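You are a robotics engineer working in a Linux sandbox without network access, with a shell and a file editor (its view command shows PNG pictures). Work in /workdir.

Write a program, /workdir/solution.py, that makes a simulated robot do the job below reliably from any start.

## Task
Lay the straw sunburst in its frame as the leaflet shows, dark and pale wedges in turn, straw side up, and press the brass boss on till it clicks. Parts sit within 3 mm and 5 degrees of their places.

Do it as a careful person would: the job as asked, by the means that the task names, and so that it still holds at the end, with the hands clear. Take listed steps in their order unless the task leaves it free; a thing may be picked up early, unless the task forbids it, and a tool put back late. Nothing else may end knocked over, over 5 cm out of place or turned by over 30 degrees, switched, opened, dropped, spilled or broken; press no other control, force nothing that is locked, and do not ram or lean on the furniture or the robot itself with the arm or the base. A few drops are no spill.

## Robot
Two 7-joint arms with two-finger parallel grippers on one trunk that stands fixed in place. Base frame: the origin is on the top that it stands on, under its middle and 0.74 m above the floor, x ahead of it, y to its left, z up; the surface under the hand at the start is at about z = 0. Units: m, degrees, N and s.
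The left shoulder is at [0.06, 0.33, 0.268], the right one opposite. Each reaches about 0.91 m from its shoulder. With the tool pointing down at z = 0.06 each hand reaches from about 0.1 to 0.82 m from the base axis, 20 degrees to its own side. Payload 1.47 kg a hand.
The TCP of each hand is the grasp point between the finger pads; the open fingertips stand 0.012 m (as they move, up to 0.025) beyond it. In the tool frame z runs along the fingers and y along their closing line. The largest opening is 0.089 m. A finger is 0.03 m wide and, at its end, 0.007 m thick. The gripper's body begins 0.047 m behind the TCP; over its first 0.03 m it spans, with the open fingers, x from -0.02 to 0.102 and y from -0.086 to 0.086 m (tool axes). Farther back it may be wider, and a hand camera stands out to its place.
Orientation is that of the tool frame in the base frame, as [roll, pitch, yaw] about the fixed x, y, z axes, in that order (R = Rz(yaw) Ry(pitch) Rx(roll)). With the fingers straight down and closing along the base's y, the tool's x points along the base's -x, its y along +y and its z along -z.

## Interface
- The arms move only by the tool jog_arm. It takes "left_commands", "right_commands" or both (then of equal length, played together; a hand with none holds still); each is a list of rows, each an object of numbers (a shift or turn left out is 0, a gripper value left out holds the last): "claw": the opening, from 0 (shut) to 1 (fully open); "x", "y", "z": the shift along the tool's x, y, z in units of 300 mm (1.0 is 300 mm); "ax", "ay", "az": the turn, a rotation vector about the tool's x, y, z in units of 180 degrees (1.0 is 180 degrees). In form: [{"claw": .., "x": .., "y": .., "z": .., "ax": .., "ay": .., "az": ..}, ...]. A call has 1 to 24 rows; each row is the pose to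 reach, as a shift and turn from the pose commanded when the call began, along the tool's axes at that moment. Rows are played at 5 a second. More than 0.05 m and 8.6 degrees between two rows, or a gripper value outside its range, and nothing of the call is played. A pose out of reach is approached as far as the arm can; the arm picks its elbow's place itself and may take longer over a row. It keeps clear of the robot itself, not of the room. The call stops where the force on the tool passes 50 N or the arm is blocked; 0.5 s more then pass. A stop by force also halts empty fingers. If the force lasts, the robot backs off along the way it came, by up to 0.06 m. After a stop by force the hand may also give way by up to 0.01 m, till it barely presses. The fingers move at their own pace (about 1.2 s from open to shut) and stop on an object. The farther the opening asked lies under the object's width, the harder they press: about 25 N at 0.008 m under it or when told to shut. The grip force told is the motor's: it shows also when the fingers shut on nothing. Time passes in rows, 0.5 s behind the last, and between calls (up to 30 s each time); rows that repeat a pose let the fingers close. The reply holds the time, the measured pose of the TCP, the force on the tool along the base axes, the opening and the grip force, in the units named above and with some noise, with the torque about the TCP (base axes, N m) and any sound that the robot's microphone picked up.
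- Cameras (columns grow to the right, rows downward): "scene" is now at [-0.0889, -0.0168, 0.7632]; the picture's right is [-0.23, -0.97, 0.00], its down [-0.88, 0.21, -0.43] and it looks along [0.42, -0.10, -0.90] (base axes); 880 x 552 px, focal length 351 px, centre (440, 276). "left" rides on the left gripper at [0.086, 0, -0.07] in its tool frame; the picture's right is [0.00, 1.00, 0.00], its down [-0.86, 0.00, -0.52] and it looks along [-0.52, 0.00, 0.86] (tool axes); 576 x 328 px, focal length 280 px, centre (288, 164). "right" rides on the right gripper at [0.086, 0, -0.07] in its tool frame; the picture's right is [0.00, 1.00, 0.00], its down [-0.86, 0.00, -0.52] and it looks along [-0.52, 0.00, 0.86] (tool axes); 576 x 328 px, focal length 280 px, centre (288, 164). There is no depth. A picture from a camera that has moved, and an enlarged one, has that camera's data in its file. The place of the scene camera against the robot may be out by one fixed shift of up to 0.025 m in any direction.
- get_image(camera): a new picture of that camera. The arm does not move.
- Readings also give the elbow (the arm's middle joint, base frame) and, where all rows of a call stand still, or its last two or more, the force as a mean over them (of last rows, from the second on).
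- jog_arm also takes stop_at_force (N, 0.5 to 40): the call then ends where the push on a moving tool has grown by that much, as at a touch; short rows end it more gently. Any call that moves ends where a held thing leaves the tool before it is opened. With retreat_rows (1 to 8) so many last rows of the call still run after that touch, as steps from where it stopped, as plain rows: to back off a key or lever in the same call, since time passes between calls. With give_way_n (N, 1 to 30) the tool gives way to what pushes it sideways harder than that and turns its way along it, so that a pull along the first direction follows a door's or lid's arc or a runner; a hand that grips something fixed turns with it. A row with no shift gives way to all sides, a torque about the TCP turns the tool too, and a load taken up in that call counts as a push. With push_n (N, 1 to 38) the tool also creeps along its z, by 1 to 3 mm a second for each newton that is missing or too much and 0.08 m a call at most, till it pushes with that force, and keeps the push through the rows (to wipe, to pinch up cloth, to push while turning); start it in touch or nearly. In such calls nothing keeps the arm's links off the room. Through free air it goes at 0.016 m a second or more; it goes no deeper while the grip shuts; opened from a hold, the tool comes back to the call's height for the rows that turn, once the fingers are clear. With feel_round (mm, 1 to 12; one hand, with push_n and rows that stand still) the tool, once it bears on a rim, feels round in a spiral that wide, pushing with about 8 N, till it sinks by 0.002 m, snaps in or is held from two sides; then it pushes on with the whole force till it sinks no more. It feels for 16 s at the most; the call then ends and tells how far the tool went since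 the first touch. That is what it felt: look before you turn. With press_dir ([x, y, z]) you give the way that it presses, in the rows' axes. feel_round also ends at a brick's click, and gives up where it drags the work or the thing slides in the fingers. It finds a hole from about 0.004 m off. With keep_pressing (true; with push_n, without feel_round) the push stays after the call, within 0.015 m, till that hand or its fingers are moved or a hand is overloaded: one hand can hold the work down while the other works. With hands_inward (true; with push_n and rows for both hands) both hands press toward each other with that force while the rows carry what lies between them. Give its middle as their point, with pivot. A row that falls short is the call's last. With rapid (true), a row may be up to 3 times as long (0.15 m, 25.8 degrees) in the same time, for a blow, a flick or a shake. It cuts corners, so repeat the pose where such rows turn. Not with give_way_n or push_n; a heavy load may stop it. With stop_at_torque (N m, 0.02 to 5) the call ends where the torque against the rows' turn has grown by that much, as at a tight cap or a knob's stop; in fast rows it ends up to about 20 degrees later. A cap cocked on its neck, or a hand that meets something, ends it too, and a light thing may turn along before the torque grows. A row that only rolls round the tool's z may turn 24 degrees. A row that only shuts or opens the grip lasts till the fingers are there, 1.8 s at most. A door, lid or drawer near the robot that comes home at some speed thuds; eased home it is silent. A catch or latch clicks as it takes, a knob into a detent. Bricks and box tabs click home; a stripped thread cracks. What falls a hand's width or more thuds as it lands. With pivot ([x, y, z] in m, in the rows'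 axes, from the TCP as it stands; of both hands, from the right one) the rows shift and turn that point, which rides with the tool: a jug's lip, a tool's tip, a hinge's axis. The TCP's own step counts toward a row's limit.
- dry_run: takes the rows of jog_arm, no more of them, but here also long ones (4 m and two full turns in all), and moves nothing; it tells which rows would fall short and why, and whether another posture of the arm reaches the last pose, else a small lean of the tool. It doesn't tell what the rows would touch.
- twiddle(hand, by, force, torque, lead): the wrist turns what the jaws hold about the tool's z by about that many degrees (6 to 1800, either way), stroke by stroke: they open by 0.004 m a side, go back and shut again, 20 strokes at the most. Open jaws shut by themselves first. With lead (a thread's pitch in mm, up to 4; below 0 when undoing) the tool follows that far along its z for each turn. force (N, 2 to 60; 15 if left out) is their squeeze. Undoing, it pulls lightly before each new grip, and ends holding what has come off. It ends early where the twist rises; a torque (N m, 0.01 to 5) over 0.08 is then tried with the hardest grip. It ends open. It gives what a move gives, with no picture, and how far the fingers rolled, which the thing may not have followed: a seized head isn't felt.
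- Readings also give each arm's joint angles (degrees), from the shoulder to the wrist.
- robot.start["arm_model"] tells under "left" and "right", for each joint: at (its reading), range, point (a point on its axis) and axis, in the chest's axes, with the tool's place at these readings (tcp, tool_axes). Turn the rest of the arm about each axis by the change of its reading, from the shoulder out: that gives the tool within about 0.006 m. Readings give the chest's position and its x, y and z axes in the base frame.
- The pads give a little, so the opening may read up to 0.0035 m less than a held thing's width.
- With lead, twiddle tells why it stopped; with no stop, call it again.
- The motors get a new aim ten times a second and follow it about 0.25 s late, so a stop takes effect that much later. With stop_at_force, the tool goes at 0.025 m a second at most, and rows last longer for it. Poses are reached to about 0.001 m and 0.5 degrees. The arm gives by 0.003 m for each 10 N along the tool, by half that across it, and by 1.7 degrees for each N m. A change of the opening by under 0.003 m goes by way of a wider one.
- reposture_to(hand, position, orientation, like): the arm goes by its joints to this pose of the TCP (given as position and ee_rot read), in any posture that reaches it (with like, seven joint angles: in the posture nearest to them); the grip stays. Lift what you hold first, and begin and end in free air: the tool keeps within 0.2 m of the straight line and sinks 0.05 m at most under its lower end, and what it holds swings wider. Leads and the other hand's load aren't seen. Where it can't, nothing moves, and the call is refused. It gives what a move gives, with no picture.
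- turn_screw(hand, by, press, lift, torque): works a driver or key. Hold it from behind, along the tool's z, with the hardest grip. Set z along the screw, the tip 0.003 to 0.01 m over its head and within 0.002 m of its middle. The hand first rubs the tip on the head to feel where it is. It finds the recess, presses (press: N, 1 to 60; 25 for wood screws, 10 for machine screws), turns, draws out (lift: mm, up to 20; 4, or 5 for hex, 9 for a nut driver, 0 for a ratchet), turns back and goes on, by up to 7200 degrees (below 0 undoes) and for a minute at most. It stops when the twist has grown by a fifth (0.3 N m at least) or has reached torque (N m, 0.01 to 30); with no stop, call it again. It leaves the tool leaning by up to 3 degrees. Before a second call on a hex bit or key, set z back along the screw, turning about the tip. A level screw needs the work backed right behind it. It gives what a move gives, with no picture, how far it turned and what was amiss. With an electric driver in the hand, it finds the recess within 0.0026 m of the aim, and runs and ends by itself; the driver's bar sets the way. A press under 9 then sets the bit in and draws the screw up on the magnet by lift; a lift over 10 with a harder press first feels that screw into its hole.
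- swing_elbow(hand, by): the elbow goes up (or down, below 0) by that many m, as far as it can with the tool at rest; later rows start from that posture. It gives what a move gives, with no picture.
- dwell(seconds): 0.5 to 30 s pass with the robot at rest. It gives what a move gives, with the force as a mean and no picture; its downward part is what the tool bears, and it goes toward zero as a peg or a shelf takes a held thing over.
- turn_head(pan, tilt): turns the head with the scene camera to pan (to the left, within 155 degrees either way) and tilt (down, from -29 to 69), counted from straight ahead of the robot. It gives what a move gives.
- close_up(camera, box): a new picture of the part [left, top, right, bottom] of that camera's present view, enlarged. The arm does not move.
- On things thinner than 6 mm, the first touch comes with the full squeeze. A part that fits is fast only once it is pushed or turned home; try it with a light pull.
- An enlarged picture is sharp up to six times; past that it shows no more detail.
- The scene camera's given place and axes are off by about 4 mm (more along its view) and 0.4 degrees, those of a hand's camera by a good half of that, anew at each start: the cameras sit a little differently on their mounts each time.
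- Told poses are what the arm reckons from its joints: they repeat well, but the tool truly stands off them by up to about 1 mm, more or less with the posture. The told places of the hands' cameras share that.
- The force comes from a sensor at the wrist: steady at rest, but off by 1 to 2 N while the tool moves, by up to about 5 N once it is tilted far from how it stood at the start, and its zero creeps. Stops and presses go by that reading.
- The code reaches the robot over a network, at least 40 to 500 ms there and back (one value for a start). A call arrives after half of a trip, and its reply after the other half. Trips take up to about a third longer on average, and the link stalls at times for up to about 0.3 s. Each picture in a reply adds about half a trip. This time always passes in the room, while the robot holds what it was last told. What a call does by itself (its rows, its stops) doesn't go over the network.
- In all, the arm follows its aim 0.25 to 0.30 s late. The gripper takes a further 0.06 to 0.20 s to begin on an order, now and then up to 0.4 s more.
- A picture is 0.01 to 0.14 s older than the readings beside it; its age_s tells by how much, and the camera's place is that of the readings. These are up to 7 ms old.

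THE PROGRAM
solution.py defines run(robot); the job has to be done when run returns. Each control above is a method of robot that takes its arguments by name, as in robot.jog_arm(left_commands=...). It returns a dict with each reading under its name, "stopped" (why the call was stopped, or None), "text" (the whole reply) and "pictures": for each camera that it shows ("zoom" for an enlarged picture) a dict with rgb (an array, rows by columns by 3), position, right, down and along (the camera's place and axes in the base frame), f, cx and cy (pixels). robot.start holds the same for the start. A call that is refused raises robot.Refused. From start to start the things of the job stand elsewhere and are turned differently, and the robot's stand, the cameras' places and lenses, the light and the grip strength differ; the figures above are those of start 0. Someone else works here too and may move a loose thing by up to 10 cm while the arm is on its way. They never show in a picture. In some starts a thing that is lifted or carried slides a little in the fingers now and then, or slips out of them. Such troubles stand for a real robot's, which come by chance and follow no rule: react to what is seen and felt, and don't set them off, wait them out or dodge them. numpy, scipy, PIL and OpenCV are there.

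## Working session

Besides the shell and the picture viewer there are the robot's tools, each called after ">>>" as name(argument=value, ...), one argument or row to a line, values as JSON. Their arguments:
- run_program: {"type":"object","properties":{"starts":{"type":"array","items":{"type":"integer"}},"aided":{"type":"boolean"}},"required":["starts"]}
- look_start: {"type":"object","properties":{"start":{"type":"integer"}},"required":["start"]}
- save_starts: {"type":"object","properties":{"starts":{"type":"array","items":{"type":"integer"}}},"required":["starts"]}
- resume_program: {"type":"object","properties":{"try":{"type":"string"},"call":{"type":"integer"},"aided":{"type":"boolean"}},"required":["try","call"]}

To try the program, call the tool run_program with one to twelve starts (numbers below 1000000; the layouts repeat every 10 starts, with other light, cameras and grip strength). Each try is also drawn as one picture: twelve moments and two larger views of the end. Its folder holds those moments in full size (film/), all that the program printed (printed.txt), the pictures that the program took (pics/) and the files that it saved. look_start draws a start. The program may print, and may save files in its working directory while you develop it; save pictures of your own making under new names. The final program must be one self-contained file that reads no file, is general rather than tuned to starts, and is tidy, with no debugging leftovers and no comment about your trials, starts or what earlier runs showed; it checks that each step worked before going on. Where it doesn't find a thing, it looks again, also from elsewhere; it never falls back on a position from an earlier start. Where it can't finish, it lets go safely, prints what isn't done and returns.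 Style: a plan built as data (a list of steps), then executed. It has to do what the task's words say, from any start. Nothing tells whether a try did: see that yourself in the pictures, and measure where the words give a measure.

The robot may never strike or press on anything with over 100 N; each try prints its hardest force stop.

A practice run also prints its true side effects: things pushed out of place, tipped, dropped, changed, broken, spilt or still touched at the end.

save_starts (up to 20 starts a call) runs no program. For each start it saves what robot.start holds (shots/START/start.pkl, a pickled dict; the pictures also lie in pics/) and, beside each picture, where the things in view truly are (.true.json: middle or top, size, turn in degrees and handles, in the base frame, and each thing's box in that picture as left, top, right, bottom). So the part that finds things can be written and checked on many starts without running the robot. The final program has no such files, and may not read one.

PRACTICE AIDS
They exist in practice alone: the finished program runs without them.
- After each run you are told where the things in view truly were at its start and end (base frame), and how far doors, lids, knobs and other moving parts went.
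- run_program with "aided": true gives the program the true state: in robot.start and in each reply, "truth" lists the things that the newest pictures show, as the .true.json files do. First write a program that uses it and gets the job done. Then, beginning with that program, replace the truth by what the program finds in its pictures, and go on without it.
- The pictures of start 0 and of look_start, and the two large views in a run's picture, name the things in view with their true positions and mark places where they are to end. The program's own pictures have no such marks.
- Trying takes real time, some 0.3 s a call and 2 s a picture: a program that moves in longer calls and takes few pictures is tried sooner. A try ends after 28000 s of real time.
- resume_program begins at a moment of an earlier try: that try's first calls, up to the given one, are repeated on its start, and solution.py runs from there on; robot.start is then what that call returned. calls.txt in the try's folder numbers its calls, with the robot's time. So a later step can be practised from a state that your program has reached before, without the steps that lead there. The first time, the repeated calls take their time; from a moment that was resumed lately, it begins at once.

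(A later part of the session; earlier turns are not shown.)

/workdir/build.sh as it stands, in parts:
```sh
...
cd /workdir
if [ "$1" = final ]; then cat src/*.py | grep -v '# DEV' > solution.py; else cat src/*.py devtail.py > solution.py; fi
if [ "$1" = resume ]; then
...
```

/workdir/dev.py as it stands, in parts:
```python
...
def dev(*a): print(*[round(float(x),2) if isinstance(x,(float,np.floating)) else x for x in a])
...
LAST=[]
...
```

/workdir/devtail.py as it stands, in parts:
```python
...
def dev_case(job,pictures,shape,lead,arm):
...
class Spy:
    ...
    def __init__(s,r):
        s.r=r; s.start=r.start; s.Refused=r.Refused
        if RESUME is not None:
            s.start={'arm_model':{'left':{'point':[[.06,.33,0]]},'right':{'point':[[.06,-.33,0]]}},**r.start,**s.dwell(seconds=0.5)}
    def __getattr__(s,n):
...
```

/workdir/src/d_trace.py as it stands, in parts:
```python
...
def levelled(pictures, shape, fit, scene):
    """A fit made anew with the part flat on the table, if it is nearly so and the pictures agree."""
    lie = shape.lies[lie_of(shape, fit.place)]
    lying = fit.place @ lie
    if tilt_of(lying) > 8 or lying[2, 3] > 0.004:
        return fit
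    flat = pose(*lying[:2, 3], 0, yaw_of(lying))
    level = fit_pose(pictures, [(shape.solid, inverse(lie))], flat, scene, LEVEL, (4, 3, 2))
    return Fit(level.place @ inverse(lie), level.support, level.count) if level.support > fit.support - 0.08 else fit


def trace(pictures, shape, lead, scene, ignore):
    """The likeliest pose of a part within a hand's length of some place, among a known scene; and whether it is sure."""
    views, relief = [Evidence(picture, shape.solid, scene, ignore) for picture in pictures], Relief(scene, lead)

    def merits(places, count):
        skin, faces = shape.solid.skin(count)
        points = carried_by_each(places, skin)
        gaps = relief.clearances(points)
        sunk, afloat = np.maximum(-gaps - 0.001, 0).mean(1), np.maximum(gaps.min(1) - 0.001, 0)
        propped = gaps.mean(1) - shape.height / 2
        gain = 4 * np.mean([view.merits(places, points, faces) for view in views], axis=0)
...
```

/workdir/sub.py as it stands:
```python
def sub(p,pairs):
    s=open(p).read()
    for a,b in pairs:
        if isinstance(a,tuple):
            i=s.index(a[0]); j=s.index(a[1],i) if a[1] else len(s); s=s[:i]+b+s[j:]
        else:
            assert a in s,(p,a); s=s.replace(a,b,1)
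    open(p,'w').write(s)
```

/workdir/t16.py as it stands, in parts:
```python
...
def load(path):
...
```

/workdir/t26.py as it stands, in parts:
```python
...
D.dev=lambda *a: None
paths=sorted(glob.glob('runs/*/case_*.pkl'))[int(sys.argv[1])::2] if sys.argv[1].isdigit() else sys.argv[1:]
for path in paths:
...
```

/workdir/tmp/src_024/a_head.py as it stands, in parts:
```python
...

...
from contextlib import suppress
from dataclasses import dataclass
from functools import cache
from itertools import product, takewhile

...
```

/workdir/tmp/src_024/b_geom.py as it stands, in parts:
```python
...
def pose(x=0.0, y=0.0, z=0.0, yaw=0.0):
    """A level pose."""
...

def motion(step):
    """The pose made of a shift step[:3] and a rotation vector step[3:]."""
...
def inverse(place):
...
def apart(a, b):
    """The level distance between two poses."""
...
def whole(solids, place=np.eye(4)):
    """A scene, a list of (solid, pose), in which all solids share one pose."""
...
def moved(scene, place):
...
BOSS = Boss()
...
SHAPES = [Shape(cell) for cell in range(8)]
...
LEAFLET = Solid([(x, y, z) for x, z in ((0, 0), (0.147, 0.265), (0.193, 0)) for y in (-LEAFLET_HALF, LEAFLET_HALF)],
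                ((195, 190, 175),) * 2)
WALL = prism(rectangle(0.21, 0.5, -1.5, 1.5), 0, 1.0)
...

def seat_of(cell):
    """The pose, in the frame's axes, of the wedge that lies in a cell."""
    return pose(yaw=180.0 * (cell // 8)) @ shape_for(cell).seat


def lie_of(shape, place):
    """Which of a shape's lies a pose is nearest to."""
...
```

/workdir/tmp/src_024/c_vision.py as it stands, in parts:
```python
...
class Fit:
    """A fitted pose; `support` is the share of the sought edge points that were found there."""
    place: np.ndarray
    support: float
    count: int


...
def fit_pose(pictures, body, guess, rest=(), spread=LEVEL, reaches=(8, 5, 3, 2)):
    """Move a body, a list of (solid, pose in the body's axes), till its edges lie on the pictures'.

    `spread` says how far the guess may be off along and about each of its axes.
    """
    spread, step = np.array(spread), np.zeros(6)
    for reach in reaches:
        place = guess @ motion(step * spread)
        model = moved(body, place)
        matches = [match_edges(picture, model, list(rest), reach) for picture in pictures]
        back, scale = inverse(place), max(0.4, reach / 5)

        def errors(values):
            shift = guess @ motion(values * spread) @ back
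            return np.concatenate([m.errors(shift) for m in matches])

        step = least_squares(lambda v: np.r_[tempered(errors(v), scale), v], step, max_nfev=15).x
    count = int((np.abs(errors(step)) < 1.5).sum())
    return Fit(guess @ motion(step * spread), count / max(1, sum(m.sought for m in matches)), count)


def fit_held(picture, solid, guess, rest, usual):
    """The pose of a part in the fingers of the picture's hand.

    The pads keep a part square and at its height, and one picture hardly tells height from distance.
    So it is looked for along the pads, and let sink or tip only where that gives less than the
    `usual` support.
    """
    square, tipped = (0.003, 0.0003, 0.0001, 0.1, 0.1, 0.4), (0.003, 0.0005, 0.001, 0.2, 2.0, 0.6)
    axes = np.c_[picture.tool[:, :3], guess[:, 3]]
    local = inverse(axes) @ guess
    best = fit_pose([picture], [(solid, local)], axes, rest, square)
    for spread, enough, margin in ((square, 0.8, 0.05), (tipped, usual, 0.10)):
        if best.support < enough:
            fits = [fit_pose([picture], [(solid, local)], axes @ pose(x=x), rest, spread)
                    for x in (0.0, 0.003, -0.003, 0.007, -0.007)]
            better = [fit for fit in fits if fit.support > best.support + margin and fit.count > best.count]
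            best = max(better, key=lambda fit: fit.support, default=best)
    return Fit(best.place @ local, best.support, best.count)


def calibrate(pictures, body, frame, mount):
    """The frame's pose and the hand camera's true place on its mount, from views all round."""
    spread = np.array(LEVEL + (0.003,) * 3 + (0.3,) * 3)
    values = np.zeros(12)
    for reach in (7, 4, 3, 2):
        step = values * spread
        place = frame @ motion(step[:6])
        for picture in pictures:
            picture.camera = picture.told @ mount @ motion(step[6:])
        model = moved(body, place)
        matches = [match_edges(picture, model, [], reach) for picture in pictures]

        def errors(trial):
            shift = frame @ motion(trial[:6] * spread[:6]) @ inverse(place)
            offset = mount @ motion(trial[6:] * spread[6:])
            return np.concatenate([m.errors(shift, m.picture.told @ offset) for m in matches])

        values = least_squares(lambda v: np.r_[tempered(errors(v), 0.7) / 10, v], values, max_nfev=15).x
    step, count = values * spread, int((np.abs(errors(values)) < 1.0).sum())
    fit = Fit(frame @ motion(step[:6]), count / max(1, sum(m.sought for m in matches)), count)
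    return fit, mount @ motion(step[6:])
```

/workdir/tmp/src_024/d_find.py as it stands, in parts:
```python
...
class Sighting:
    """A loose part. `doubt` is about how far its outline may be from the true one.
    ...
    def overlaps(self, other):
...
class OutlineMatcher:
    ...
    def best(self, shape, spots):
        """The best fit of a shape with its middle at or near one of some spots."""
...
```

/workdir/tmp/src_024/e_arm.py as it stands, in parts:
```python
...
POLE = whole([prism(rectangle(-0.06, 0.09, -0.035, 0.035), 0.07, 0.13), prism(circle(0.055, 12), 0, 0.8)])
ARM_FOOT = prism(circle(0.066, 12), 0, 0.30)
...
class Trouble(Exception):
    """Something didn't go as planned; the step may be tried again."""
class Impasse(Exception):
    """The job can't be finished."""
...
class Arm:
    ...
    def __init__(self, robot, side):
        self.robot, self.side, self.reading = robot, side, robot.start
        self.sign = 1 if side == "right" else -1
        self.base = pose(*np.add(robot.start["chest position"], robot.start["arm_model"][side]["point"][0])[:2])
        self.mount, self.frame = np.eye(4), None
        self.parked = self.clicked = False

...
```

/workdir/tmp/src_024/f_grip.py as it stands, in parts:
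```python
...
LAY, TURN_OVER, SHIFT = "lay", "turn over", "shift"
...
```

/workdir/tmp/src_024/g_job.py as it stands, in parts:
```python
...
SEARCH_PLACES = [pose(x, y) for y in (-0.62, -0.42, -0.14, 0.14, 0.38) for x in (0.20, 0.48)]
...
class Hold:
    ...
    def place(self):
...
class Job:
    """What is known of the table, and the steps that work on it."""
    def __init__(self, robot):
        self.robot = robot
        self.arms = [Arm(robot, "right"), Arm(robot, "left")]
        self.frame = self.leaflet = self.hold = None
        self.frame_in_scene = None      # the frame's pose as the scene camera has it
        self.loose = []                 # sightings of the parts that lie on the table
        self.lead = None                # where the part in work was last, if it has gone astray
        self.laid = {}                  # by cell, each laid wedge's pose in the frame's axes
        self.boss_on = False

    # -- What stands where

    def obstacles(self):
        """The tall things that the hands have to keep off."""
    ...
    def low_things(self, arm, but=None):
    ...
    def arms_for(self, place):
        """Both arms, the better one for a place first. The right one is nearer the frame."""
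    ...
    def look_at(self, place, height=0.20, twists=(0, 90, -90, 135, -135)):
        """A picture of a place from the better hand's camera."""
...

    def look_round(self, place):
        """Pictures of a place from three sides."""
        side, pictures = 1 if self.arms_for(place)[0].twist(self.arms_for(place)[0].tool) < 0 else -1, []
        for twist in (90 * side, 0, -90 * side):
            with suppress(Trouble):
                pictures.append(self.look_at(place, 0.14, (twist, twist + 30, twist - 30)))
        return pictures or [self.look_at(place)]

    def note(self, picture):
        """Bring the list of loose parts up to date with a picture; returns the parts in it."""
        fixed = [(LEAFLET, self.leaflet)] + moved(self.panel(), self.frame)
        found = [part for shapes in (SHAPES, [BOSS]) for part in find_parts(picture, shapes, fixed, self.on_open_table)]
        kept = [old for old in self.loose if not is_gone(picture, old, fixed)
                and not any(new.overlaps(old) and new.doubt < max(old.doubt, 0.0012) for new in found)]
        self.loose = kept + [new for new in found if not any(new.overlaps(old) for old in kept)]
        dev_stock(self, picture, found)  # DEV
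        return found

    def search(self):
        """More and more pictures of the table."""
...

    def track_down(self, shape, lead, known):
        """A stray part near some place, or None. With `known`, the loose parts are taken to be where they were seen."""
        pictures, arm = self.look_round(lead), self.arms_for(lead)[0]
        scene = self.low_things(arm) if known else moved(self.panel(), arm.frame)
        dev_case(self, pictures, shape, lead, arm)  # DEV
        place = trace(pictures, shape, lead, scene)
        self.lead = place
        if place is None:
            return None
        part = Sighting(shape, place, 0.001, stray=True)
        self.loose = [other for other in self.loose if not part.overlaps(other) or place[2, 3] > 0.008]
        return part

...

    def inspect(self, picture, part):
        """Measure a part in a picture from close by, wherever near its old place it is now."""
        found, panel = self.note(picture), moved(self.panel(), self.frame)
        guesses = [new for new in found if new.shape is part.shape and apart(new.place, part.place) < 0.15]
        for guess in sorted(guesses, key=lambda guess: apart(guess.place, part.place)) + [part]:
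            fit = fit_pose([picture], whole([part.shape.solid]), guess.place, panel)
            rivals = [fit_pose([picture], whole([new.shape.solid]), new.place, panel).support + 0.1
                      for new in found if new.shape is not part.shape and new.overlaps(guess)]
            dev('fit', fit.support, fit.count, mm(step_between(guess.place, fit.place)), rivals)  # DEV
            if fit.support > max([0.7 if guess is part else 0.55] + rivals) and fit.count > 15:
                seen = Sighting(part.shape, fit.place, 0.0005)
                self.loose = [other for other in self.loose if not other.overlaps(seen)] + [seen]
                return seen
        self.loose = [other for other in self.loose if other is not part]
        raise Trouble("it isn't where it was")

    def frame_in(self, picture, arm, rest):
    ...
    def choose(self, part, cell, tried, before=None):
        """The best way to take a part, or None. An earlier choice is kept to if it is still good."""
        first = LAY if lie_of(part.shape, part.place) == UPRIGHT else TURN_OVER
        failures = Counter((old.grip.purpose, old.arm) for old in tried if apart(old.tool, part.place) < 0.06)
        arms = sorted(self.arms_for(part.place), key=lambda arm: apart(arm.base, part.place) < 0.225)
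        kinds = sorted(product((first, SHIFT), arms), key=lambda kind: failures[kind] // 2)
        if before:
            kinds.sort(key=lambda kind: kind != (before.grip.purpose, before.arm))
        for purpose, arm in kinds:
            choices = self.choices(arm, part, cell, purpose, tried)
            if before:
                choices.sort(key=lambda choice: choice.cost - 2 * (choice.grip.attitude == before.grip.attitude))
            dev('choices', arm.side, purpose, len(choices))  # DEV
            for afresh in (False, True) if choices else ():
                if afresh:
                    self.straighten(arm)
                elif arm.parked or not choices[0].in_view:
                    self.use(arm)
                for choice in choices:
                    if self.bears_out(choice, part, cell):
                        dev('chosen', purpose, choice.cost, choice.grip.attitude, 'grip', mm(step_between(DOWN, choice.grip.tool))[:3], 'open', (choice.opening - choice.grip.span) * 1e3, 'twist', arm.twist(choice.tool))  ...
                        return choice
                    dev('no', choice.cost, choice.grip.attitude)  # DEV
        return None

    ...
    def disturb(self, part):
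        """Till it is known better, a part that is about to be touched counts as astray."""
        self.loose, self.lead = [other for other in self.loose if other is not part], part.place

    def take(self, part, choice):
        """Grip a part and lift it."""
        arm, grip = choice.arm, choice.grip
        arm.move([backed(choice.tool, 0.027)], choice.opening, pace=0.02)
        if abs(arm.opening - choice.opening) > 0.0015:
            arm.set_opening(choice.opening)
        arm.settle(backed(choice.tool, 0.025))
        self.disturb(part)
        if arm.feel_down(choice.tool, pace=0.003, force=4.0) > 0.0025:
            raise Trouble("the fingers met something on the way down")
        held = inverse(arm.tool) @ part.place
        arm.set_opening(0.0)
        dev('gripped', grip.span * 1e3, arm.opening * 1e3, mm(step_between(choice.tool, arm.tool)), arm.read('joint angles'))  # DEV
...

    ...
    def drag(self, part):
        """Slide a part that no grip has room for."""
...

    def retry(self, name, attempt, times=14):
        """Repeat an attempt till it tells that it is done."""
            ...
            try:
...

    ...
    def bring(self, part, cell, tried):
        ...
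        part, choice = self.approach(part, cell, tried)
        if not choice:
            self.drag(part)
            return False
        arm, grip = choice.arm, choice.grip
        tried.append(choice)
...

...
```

View /workdir/tmp/a.png

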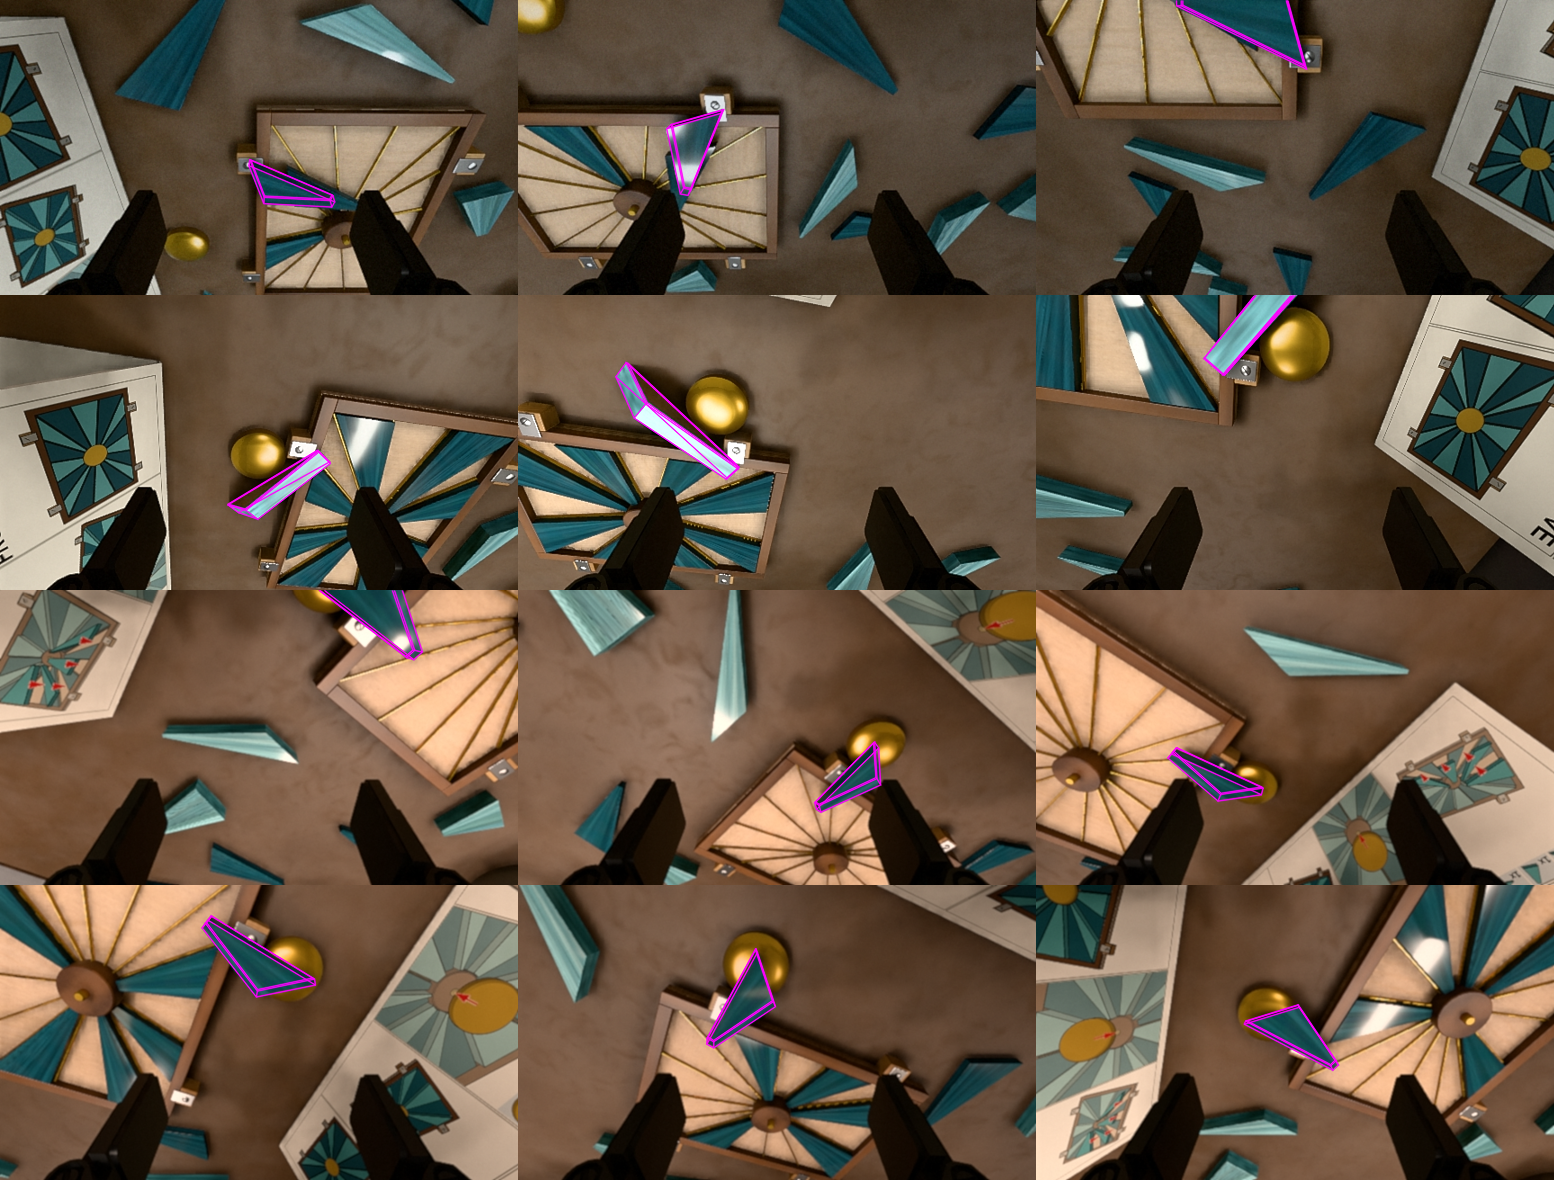

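```bash
cd /workdir && export OMP_NUM_THREADS=1 && cat > tmp/e.py <<'EOF'
from sub import sub
sub('src/c_vision.py',[('''    """A fitted pose; `support` is the share of the sought edge points that were found there."""
    place: np.ndarray
    support: float
    count: int
''','''    """A fitted pose, and how many of the edge points that were sought were found there."""
    place: np.ndarray
    count: int
    sought: int

    @property
    def support(self):
        return self.count / max(1, self.sought)
'''),
('''    return Fit(guess @ motion(step * spread), count / max(1, sum(m.sought for m in matches)), count)
''','''    return Fit(guess @ motion(step * spread), count, sum(m.sought for m in matches))
'''),('Fit(best.place @ local, best.support, best.count)','replace(best, place=best.place @ local)'),
('''    fit = Fit(frame @ motion(step[:6]), count / max(1, sum(m.sought for m in matches)), count)
    return fit, mount @ motion(step[6:])
''','''    return Fit(frame @ motion(step[:6]), count, sum(m.sought for m in matches)), mount @ motion(step[6:])
''')])
sub('src/a_head.py',[('import dataclass','import dataclass, replace')])
sub('src/d_trace.py',[('Fit(level.place @ inverse(lie), level.support, level.count)','replace(level, place=level.place @ inverse(lie))'),
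('''    """The likeliest pose of a part within a hand's length of some place, among a known scene; and whether it is sure."""
''','''    """The best fit of a part within a hand's length of some place, among a known scene; and what it explains."""
'''),
(('''    LAST[:]''',None),'''    return fits[best], worth[best]
''')])
sub('src/g_job.py',[('''        self.boss_on = False

''','''        self.boss_on = False
        self.view_turns = cycle((0, 40, -40))

'''),(('''    def look_round(self, place):''','''    def note('''),'''    def look_round(self, place):
        """Pictures of a place from three sides: each time from others, so that glare lies elsewhere."""
        arm, turn, pictures = self.arms_for(place)[0], next(self.view_turns), []
        for twist in sorted((turn + 90, turn, turn - 90), reverse=bool(arm.twist(arm.tool) < 0)):
            with suppress(Trouble):
                pictures.append(self.look_at(place, 0.14, (twist, twist + 30, twist - 30)))
        return pictures or [self.look_at(place)]

'''),(('''    def track_down(''','''    def inspect('''),'''    def review(self, pictures, place):
        """Note the parts round a place, and keep only those wedges whose edges the pictures bear out."""
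        for picture in pictures:
            self.note(picture)
        for part in [part for part in self.loose if part.shape is not BOSS and apart(part.place, place) < 0.22]:
            others = [(other.shape.solid, other.place) for other in self.loose if other is not part]
            fit = fit_pose(pictures, whole([part.shape.solid]), part.place, moved(self.panel(), self.frame) + others)
            dev('review', part.shape.name, part.place[:2, 3] * 1e3, fit.support, fit.sought)  # DEV
            if fit.sought > 60 and fit.support > 0.78:
                part.place, part.doubt = fit.place, 0.0008
            elif fit.sought > 60 and (fit.support < 0.55 or part.doubt > 0.002):
                self.loose.remove(part)

    def track_down(self, shape, lead, patience=1):
        """A part that has gone astray near some place, or None. What may be it is looked at again."""
        known = [part for part in self.loose if part.shape is shape]
        for look in range(3):
            pictures, arm = self.look_round(lead), self.arms_for(lead)[0]
            dev_case(self, pictures, shape, lead, arm)  # DEV
            self.review(pictures, lead)
            for part in self.loose:
                if part.shape is shape and part.doubt < 0.002 and not any(part.overlaps(old) for old in known):
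                    return part
            fit, worth = trace(pictures, shape, lead, self.low_things(arm), self.obstacles())
            if worth > 0.1 and fit.support > max(0.62, 0.85 - worth):
                return Sighting(shape, fit.place, 0.001, stray=True)
            if worth + fit.support > 0.6 and worth > 0.0:
                lead = fit.place
            elif look + 1 >= patience:
                return None
        return None

    def find(self, shape):
        """A part of some shape: the stray, if there is one, or else a loose one, searched for if need be."""
        if self.lead is not None:
            part = self.track_down(shape, self.lead, patience=2)
            self.lead = part.place if part and part.stray else None
            if part:
                return part
        pictures = self.search()
        while not any(part.shape is shape for part in self.loose) and (picture := next(pictures, None)):
            self.note(picture)
        if parts := [part for part in self.loose if part.shape is shape]:
            return min(parts, key=lambda part: part.doubt)
        for lead in [self.frame] + SEARCH_PLACES:
            with suppress(Trouble):
                if part := self.track_down(shape, lead):
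                    return part
        raise Impasse("the part isn't to be seen")

'''),('''        self.loose = [other for other in self.loose if other is not part]
        raise Trouble("it isn't where it was")
''','''        self.disturb(part)
        raise Trouble("it isn't where it was")
'''),('''        """Till it is known better, a part that is about to be touched counts as astray."""''','''        """Count a part as astray, till it is known better."""'''),
('''        if not choice:
            self.drag(part)
''','''        if not choice:
            tried.clear()
            self.drag(part)
'''),('''        kinds = sorted(product((first, SHIFT), arms), key=lambda kind: failures[kind] // 2)
''','''        kinds = sorted(product((first, SHIFT), arms), key=lambda kind: failures[kind] // 2)
        if failures.total() >= 6:
            return None
'''),('times=14','times=20'),
('''        """The best way to take a part, or None. An earlier choice is kept to if it is still good."""''','''        """The best way to take a part; None if there is none, or too many have failed there.

        An earlier choice is kept to if it is still good.
        """''')])
sub('src/a_head.py',[('import product, takewhile','import cycle, product, takewhile')])
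sub('dev.py',[('LAST=[]\n','')]); sub('devtail.py',[('LAST=[]\n','')])
EOF
PYTHONPATH=. python tmp/e.py; cat > t28.py <<'EOF'
import dev as D
from t16 import *
lines=[]
D.dev=lambda *a: lines.append(a)
D.dev_stock=D.dev_case=lambda *a: None
class R: start={'chest position':[0,0,0],'arm_model':{'left':{'point':[[.06,.33,0]]},'right':{'point':[[.06,-.33,0]]}}}
paths=sorted(glob.glob('runs/*/case_*.pkl'))[int(sys.argv[1])::2] if sys.argv[1].isdigit() else sys.argv[1:]
by={s.name:s for s in SHAPES+[BOSS]}
for path in paths:
    st,P,sh,F,panel,scene=load(path); job=Job(R); lines.clear()
    job.frame,job.leaflet,job.laid=st['frame'],st['leaflet'],st['laid']; job.loose=[Sighting(by[n],p,d) for n,p,d in st['loose']]
    for a,(m,f,pk) in zip(job.arms,st['arms']): a.mount,a.frame,a.parked=m,f,pk
    n=[0]
    def lr(place):
        n[0]+=1
        if n[0]>1: raise Trouble('again')
        return P
    job.look_round=lr; before=list(job.loose); t=time.time()
    try: part=job.track_down(sh,st['lead']); res='none' if part is None else f"{'stray' if part.stray else 'loose'} {(part.place[:3,3]*1e3).round()} lie {lie_of(sh,part.place)}"
    except Trouble: res='AGAIN'
    lost=[(b.shape.name.split()[-1],round(b.doubt*1e3,1)) for b in before if not any(b.overlaps(o) and o.shape is b.shape for o in job.loose)]
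    rv=[f'{l[1].split()[-1]}:{l[3]:.2f}/{l[4]}' for l in lines if l[0]=='review' and l[3]<0.8]
    print(path[5:-4].replace('start','s').replace('/case',''),sh.name.split()[-1],res,'lost',[(a,float(b)) for a,b in lost],*rv,round(time.time()-t),flush=True)
EOF
(python t28.py 0 > tmp/o1.txt 2>&1 & python t28.py 1 > tmp/o2.txt 2>&1; wait); sort tmp/o1.txt tmp/o2.txt > tmp/tr2.txt; awk '{print $3}' tmp/tr2.txt | sort | uniq -c; grep -v -E '(stray|loose).*lost \[\]' tmp/tr2.txt
```

```text
      4 AGAIN
     41 loose
      9 none
     48 stray
017_s2_02 5 stray [310. -91.  15.] lie 0 lost [('3', 2.1)] 3:0.67/99 1:0.40/92 5
017_s4_01 7 stray [ 410. -125.    9.] lie 0 lost [('0', 4.5)] 5
018_s10_01 7 loose [468. 132.  -0.] lie 0 lost [('6', 3.4)] 2
018_s6_01 3 loose [ 476. -348.   -0.] lie 0 lost [('7', 6.0)] 7:0.08/238 2
018_s6_02 3 loose [ 476. -348.   -0.] lie 0 lost [('7', 6.0)] 7:0.08/239 2
018_s8_01 1 loose [100. -96.  -0.] lie 0 lost [('6', 5.1)] 1
024_s103_03 1 stray [ 295. -119.   12.] lie 0 lost [('6', 4.4)] 5
024_s103_04 1 stray [ 356. -119.   12.] lie 0 lost [('6', 4.4)] 0:0.62/68 7:0.16/126 5
024_s105_04 7 loose [304. -28.  -0.] lie 0 lost [('4', 2.2)] 6:0.79/192 2
024_s105_05 1 stray [ 467. -113.   18.] lie 0 lost [('3', 2.0), ('boss', 3.6)] 1:0.24/121 7:0.66/124 5
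024_s105_06 1 none lost [] 5
024_s105_07 1 none lost [] 5
024_s105_08 1 stray [ 468. -112.   18.] lie 0 lost [('3', 2.0), ('boss', 3.6)] 1:0.24/121 7:0.66/123 5
024_s105_09 1 none lost [] 4
024_s105_10 1 none lost [] 4
024_s105_11 1 none lost [] 5
024_s105_12 1 none lost [] 5
024_s105_13 1 AGAIN lost [('0', 1.5)] 0:0.54/305 5
024_s105_14 1 stray [ 467. -113.   17.] lie 0 lost [('boss', 3.6)] 1:0.22/230 5
024_s105_15 1 none lost [] 4
024_s105_16 1 none lost [] 5
024_s105_17 1 AGAIN lost [] 4
024_s105_18 1 none lost [] 4
024_s106_01 5 stray [ 309. -177.   28.] lie 0 lost [('2', 3.4)] 5
024_s112_04 7 AGAIN lost [] 5
024_s118_03 2 AGAIN lost [] 0:0.54/130 4
```

```bash
cd /workdir && export OMP_NUM_THREADS=1 && cat > tmp/e.py <<'EOF'
from sub import sub
sub('src/g_job.py',[(('''    def track_down(''','''        pictures = self.search()'''),'''    def track_down(self, shape, lead, patience=1):
        """A part that has gone astray near some place, or None. What may be it is looked at again."""
        known, self.lead = [part for part in self.loose if part.shape is shape], None
        for look in range(3):
            pictures, arm = self.look_round(lead), self.arms_for(lead)[0]
            dev_case(self, pictures, shape, lead, arm)  # DEV
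            self.review(pictures, lead)
            fit, worth = trace(pictures, shape, lead, self.low_things(arm), self.obstacles())
            if worth > 0.1 and fit.support > max(0.62, 0.85 - worth):
                stray, self.lead = Sighting(shape, fit.place, 0.001, stray=True), fit.place
                self.loose = [part for part in self.loose if not stray.overlaps(part) or fit.place[2, 3] > 0.008]
                return stray
            for part in self.loose:
                if part.shape is shape and part.doubt < 0.002 and not any(part.overlaps(old) for old in known):
                    return part
            if worth > 0.0 and worth + fit.support > 0.6:
                lead = fit.place
            elif look + 1 >= patience:
                break
        return None

    def find(self, shape):
        """A part of some shape: the stray, if there is one, or else a loose one, searched for if need be."""
        if self.lead is not None and (part := self.track_down(shape, self.lead, patience=2)):
            return part
''')])
EOF
PYTHONPATH=. python tmp/e.py; (python t28.py 0 > tmp/o1.txt 2>&1 & python t28.py 1 > tmp/o2.txt 2>&1; wait); sort tmp/o1.txt tmp/o2.txt > tmp/tr3.txt; awk '{print $3}' tmp/tr3.txt | sort | uniq -c; diff <(cut -d'l' -f1-2 tmp/tr2.txt | sed 's/ lost.*//') <(cut -d'l' -f1-2 tmp/tr3.txt| sed 's/ lost.*//')
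```

```text
      4 AGAIN
     39 loose
      9 none
     50 stray
63,64c63,64
< 024_s105_03 7 loose [320.   3.  -0.] 
< 024_s105_04 7 loose [304. -28.  -0.] 
---
> 024_s105_03 7 stray [ 465. -116.   18.] lie 0 
> 024_s105_04 7 stray [ 466. -116.   19.] lie 0 
```

```bash
cd /workdir && export OMP_NUM_THREADS=1 && cat > t29.py <<'EOF'
import dev as D
from t16 import *
D.dev=lambda *a: None
# trace each case with the mirror shape too
paths=sorted(glob.glob('runs/024*/case_*.pkl'))[int(sys.argv[1])::2]
for path in paths:
    st,P,sh,F,panel,scene=load(path); L=st['leaflet']
    if sh is BOSS or SHAPES.index(sh)%4==0 or '105/case_1' in path: continue
    ign=POLE+[(ARM_FOOT,pose(.06,y)) for y in (.33,-.33)]+[(LEAFLET,L),(WALL,pose(*L[:2,3]))]
    out=[]
    for s in (sh,SHAPES[8-SHAPES.index(sh)]):
        f,w=trace(P,s,st['lead'],scene,ign); out.append(f'{s.name.split()[-1]}: w{w:.2f} s{f.support:.2f}/{f.sought} lie{lie_of(s,f.place)} {(f.place[:3,3]*1e3).round()}')
    print(path[5:-4].replace('start','s').replace('/case',''),*out,sep=' | ',flush=True)
EOF
(python t29.py 0 > tmp/o1.txt 2>&1 & python t29.py 1 > tmp/o2.txt 2>&1; wait); sort tmp/o1.txt tmp/o2.txt | tr -s ' ' | awk 'NR%1==0' | cut -c5-
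```

```text
s100_01 | 1: w0.83 s0.90/302 lie0 [238. -90. 18.] | 7: w-0.07 s0.40/223 lie0 [239. -88. 20.]
s100_02 | 1: w0.93 s0.83/252 lie0 [238. -89. 18.] | 7: w0.32 s0.57/206 lie0 [237. -86. 18.]
s103_01 | 1: w1.65 s0.99/261 lie0 [476. 258. -0.] | 7: w1.13 s0.63/227 lie0 [483. 255. -0.]
s103_02 | 1: w0.84 s0.92/326 lie0 [416. -74. 16.] | 7: w0.16 s0.44/303 lie0 [414. -72. 16.]
s103_03 | 1: w1.35 s0.96/270 lie0 [ 295. -119. 12.] | 7: w0.87 s0.63/286 lie0 [ 295. -122. 12.]
s103_04 | 1: w1.73 s0.94/374 lie0 [ 356. -119. 12.] | 7: w1.11 s0.22/325 lie0 [ 371. -112. 10.]
s103_05 | 1: w1.37 s0.87/354 lie0 [418. -74. 16.] | 7: w0.55 s0.44/295 lie0 [414. -73. 15.]
s103_06 | 1: w1.37 s0.86/351 lie0 [418. -74. 16.] | 7: w0.42 s0.44/370 lie0 [416. -76. 15.]
s103_07 | 1: w1.32 s0.87/346 lie0 [418. -74. 16.] | 7: w0.45 s0.44/300 lie0 [415. -73. 16.]
s103_08 | 1: w1.34 s0.85/350 lie0 [418. -74. 16.] | 7: w0.50 s0.45/320 lie0 [415. -73. 17.]
s103_09 | 1: w1.36 s0.88/350 lie0 [419. -74. 16.] | 7: w0.21 s0.48/365 lie0 [421. -76. 16.]
s103_10 | 1: w1.31 s0.86/351 lie0 [419. -74. 16.] | 7: w0.52 s0.44/298 lie0 [416. -74. 15.]
s103_11 | 1: w1.29 s0.87/351 lie0 [419. -74. 16.] | 7: w0.35 s0.46/366 lie0 [418. -76. 15.]
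s105_01 | 1: w0.83 s0.97/197 lie0 [ 457. -114. 18.] | 7: w0.43 s0.66/202 lie0 [ 456. -113. 17.]
s105_02 | 1: w1.75 s0.74/280 lie0 [ 405. -200. 11.] | 7: w0.80 s0.37/297 lie0 [ 406. -201. 12.]
s105_03 | 7: w1.96 s0.98/309 lie0 [320. 3. -0.] | 1: w0.78 s0.67/310 lie0 [320. -1. -0.]
s105_04 | 7: w1.13 s0.92/287 lie0 [304. -29. -2.] | 1: w0.40 s0.90/105 lie0 [ 466. -113. 18.]
s105_05 | 1: w0.89 s0.88/170 lie0 [ 467. -113. 18.] | 7: w0.48 s0.32/183 lie0 [ 466. -116. 21.]
s105_06 | 1: w0.00 s0.00/0 lie1 [ 288. -420. 10.] | 7: w0.00 s0.00/0 lie1 [ 2. -534. 10.]
s105_07 | 1: w2.39 s0.47/298 lie0 [ 237. -648. -0.] | 7: w2.33 s0.43/310 lie0 [ 228. -643. -0.]
s105_08 | 1: w0.82 s0.87/170 lie0 [ 467. -113. 18.] | 7: w0.48 s0.30/181 lie0 [ 466. -117. 22.]
s105_09 | 1: w0.00 s0.00/0 lie1 [ 284. -404. 10.] | 7: w0.00 s0.00/0 lie1 [ 282. -385. 10.]
s106_01 | 5: w1.46 s0.74/438 lie0 [ 309. -177. 28.] | 3: w1.18 s0.61/379 lie0 [ 307. -179. 27.]
s106_02 | 3: w2.22 s0.88/305 lie0 [ 311. -280. 8.] | 5: w1.65 s0.73/314 lie0 [ 313. -281. 8.]
s106_03 | 7: w1.21 s0.97/250 lie0 [410. 141. 0.] | 1: w0.43 s0.42/270 lie0 [408. 141. 0.]
s106_04 | 7: w1.60 s0.77/300 lie0 [320. -88. 15.] | 1: w1.14 s0.52/277 lie0 [322. -89. 14.]
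s106_05 | 5: w2.35 s0.97/389 lie0 [ 433. -377. -0.] | 3: w1.66 s0.71/388 lie0 [ 431. -379. -0.]
s106_08 | 6: w2.24 s0.79/326 lie2 [391. -30. 9.] | 2: w1.81 s0.68/377 lie3 [392. -12. 9.]
s106_09 | 6: w2.34 s0.82/292 lie2 [358. 32. 9.] | 2: w1.97 s0.57/286 lie3 [369. 29. 9.]
s106_10 | 2: w0.64 s0.85/255 lie0 [ 288. -174. 26.] | 6: w0.24 s0.50/222 lie0 [ 287. -180. 26.]
s112_01 | 7: w1.05 s0.88/240 lie0 [ 426. -175. 17.] | 1: w0.53 s0.41/222 lie0 [ 425. -173. 17.]
s112_02 | 7: w2.16 s0.87/313 lie0 [ 409. -229. 9.] | 1: w1.15 s0.39/303 lie0 [ 413. -232. 9.]
s112_03 | 7: w1.16 s0.76/364 lie0 [ 386. -243. 12.] | 1: w0.46 s0.40/399 lie0 [ 385. -240. 12.]
s112_04 | 7: w1.69 s0.60/217 lie0 [ 418. -256. 20.] | 1: w1.33 s0.47/236 lie0 [ 413. -257. 18.]
s112_05 | 7: w1.72 s0.66/291 lie0 [ 385. -243. 11.] | 1: w1.55 s0.23/278 lie0 [ 396. -244. 14.]
s112_06 | 7: w2.24 s0.83/330 lie0 [ 401. -235. 11.] | 1: w1.29 s0.41/290 lie0 [ 401. -235. 11.]
s112_07 | 5: w1.31 s0.73/393 lie0 [302. -63. 16.] | 3: w0.85 s0.65/408 lie0 [300. -63. 16.]
s118_01 | 3: w2.65 s1.00/377 lie1 [ 381. -313. 10.] | 5: w2.10 s0.81/360 lie1 [ 381. -315. 10.]
s118_02 | 3: w2.68 s1.00/380 lie1 [ 382. -340. 10.] | 5: w2.14 s0.81/363 lie1 [ 382. -342. 10.]
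s118_03 | 2: w0.07 s0.79/250 lie3 [ 483. -177. 19.] | 6: w0.08 s0.62/61 lie1 [379. -97. 37.]
s118_04 | 2: w1.32 s0.92/471 lie0 [231. 232. -0.] | 6: w0.31 s0.62/460 lie0 [229. 236. -0.]
s118_06 | 6: w1.07 s0.69/391 lie2 [ 295. -168. 27.] | 2: w0.88 s0.76/384 lie3 [ 277. -174. 28.]
```

```bash
cd /workdir && export OMP_NUM_THREADS=1 && cat > tmp/e.py <<'EOF'
from sub import sub
sub('src/b_geom.py',[('''def seat_of(cell):''','''def lookalikes(shape):
    """The shape that is a wedge's mirror image, if that is another one."""
    return [SHAPES[-k] for k in (1, 2, 3, 5, 6, 7) if shape is SHAPES[k]]


def seat_of(cell):''')])
sub('src/g_job.py',[(('''    def review(''','''    def track_down('''),'''    def review(self, pictures, place):
        """Note the parts round a place, and keep only those wedges whose edges the pictures bear out."""
        for picture in pictures:
            self.note(picture)
        for part in [part for part in self.loose if part.shape is not BOSS and apart(part.place, place) < 0.22]:
            rest = self.low_things(self.arms_for(place)[0], but=part)
            fits = {shape: fit_pose(pictures, whole([shape.solid]), part.place, rest)
                    for shape in [part.shape] + lookalikes(part.shape)}
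            shape, fit = max(fits.items(), key=lambda item: item[1].support)
            dev('review', part.shape.name, part.place[:2, 3] * 1e3, fit.support, fit.sought, shape is part.shape)  # DEV
            if fit.sought > 100 and fit.support > 0.78:
                part.shape, part.place, part.doubt = shape, fit.place, 0.0008
            elif fit.sought > 60 and fit.support < (0.78 if part.doubt > 0.002 else 0.55):
                self.loose.remove(part)

'''),('''            self.review(pictures, lead)
''','''            self.review(pictures, lead)
            self.loose = [part for part in self.loose if part.shape is not shape or any(map(part.overlaps, known))]
'''),('''            for part in self.loose:
                if part.shape is shape and part.doubt < 0.002 and not any(part.overlaps(old) for old in known):
                    return part
''',''),
('''            dev('fit', fit.support''','''            rivals += [fit_pose([picture], whole([shape.solid]), fit.place, panel).support
                       for shape in lookalikes(part.shape)]
            dev('fit', fit.support''')])
EOF
PYTHONPATH=. python tmp/e.py; sed -i "s/if l\[0\]=='review' and l\[3\]<0.8\]/if l[0]=='review' and l[3]<0.8]+[f'RELABEL{l[1].split()[-1]}:{l[3]:.2f}\/{l[4]}' for l in lines if l[0]=='review' and not l[5] and l[3]>.78]/" t28.py; (python t28.py 0 > tmp/o1.txt 2>&1 & python t28.py 1 > tmp/o2.txt 2>&1; wait); sort tmp/o1.txt tmp/o2.txt > tmp/tr3.txt; awk '{print $3}' tmp/tr3.txt | sort | uniq -c; grep -E 'RELABEL|AGAIN|105_0[34]' tmp/tr3.txt; grep -c 'lost \[\]' tmp/tr3.txt
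```

```text
      4 AGAIN
      9 none
     89 stray
017_s3_01 3 stray [193. 171.   0.] lie 0 lost [] RELABEL3:0.97/78 6
017_s3_02 3 stray [194. 171.   0.] lie 0 lost [] RELABEL3:0.97/75 5
017_s3_03 3 stray [194. 171.  -0.] lie 0 lost [] RELABEL3:0.97/77 6
017_s3_04 3 stray [194. 171.   0.] lie 0 lost [] RELABEL3:0.96/75 6
024_s103_02 1 stray [416. -74.  16.] lie 0 lost [] RELABEL2:1.00/5 4
024_s105_02 1 stray [ 405. -200.   11.] lie 0 lost [] RELABEL3:0.92/203 5
024_s105_03 7 stray [320.   3.  -0.] lie 0 lost [] 6
024_s105_04 7 stray [304. -29.  -2.] lie 0 lost [('4', 2.2)] 6:0.79/192 6
024_s105_05 1 stray [ 467. -113.   18.] lie 0 lost [('3', 2.0), ('boss', 3.6)] 1:0.24/121 RELABEL7:0.80/123 5
024_s105_08 1 stray [ 468. -112.   18.] lie 0 lost [('3', 2.0), ('boss', 3.6)] 1:0.24/121 RELABEL7:0.80/121 6
024_s105_13 1 AGAIN lost [('0', 1.5)] 0:0.54/305 5
024_s105_17 1 AGAIN lost [] 4
024_s106_02 3 stray [ 311. -280.    8.] lie 0 lost [('3', 0.8)] RELABEL5:0.98/126 6
024_s112_04 7 AGAIN lost [] 6
024_s118_03 2 AGAIN lost [] 0:0.54/130 5
87
```

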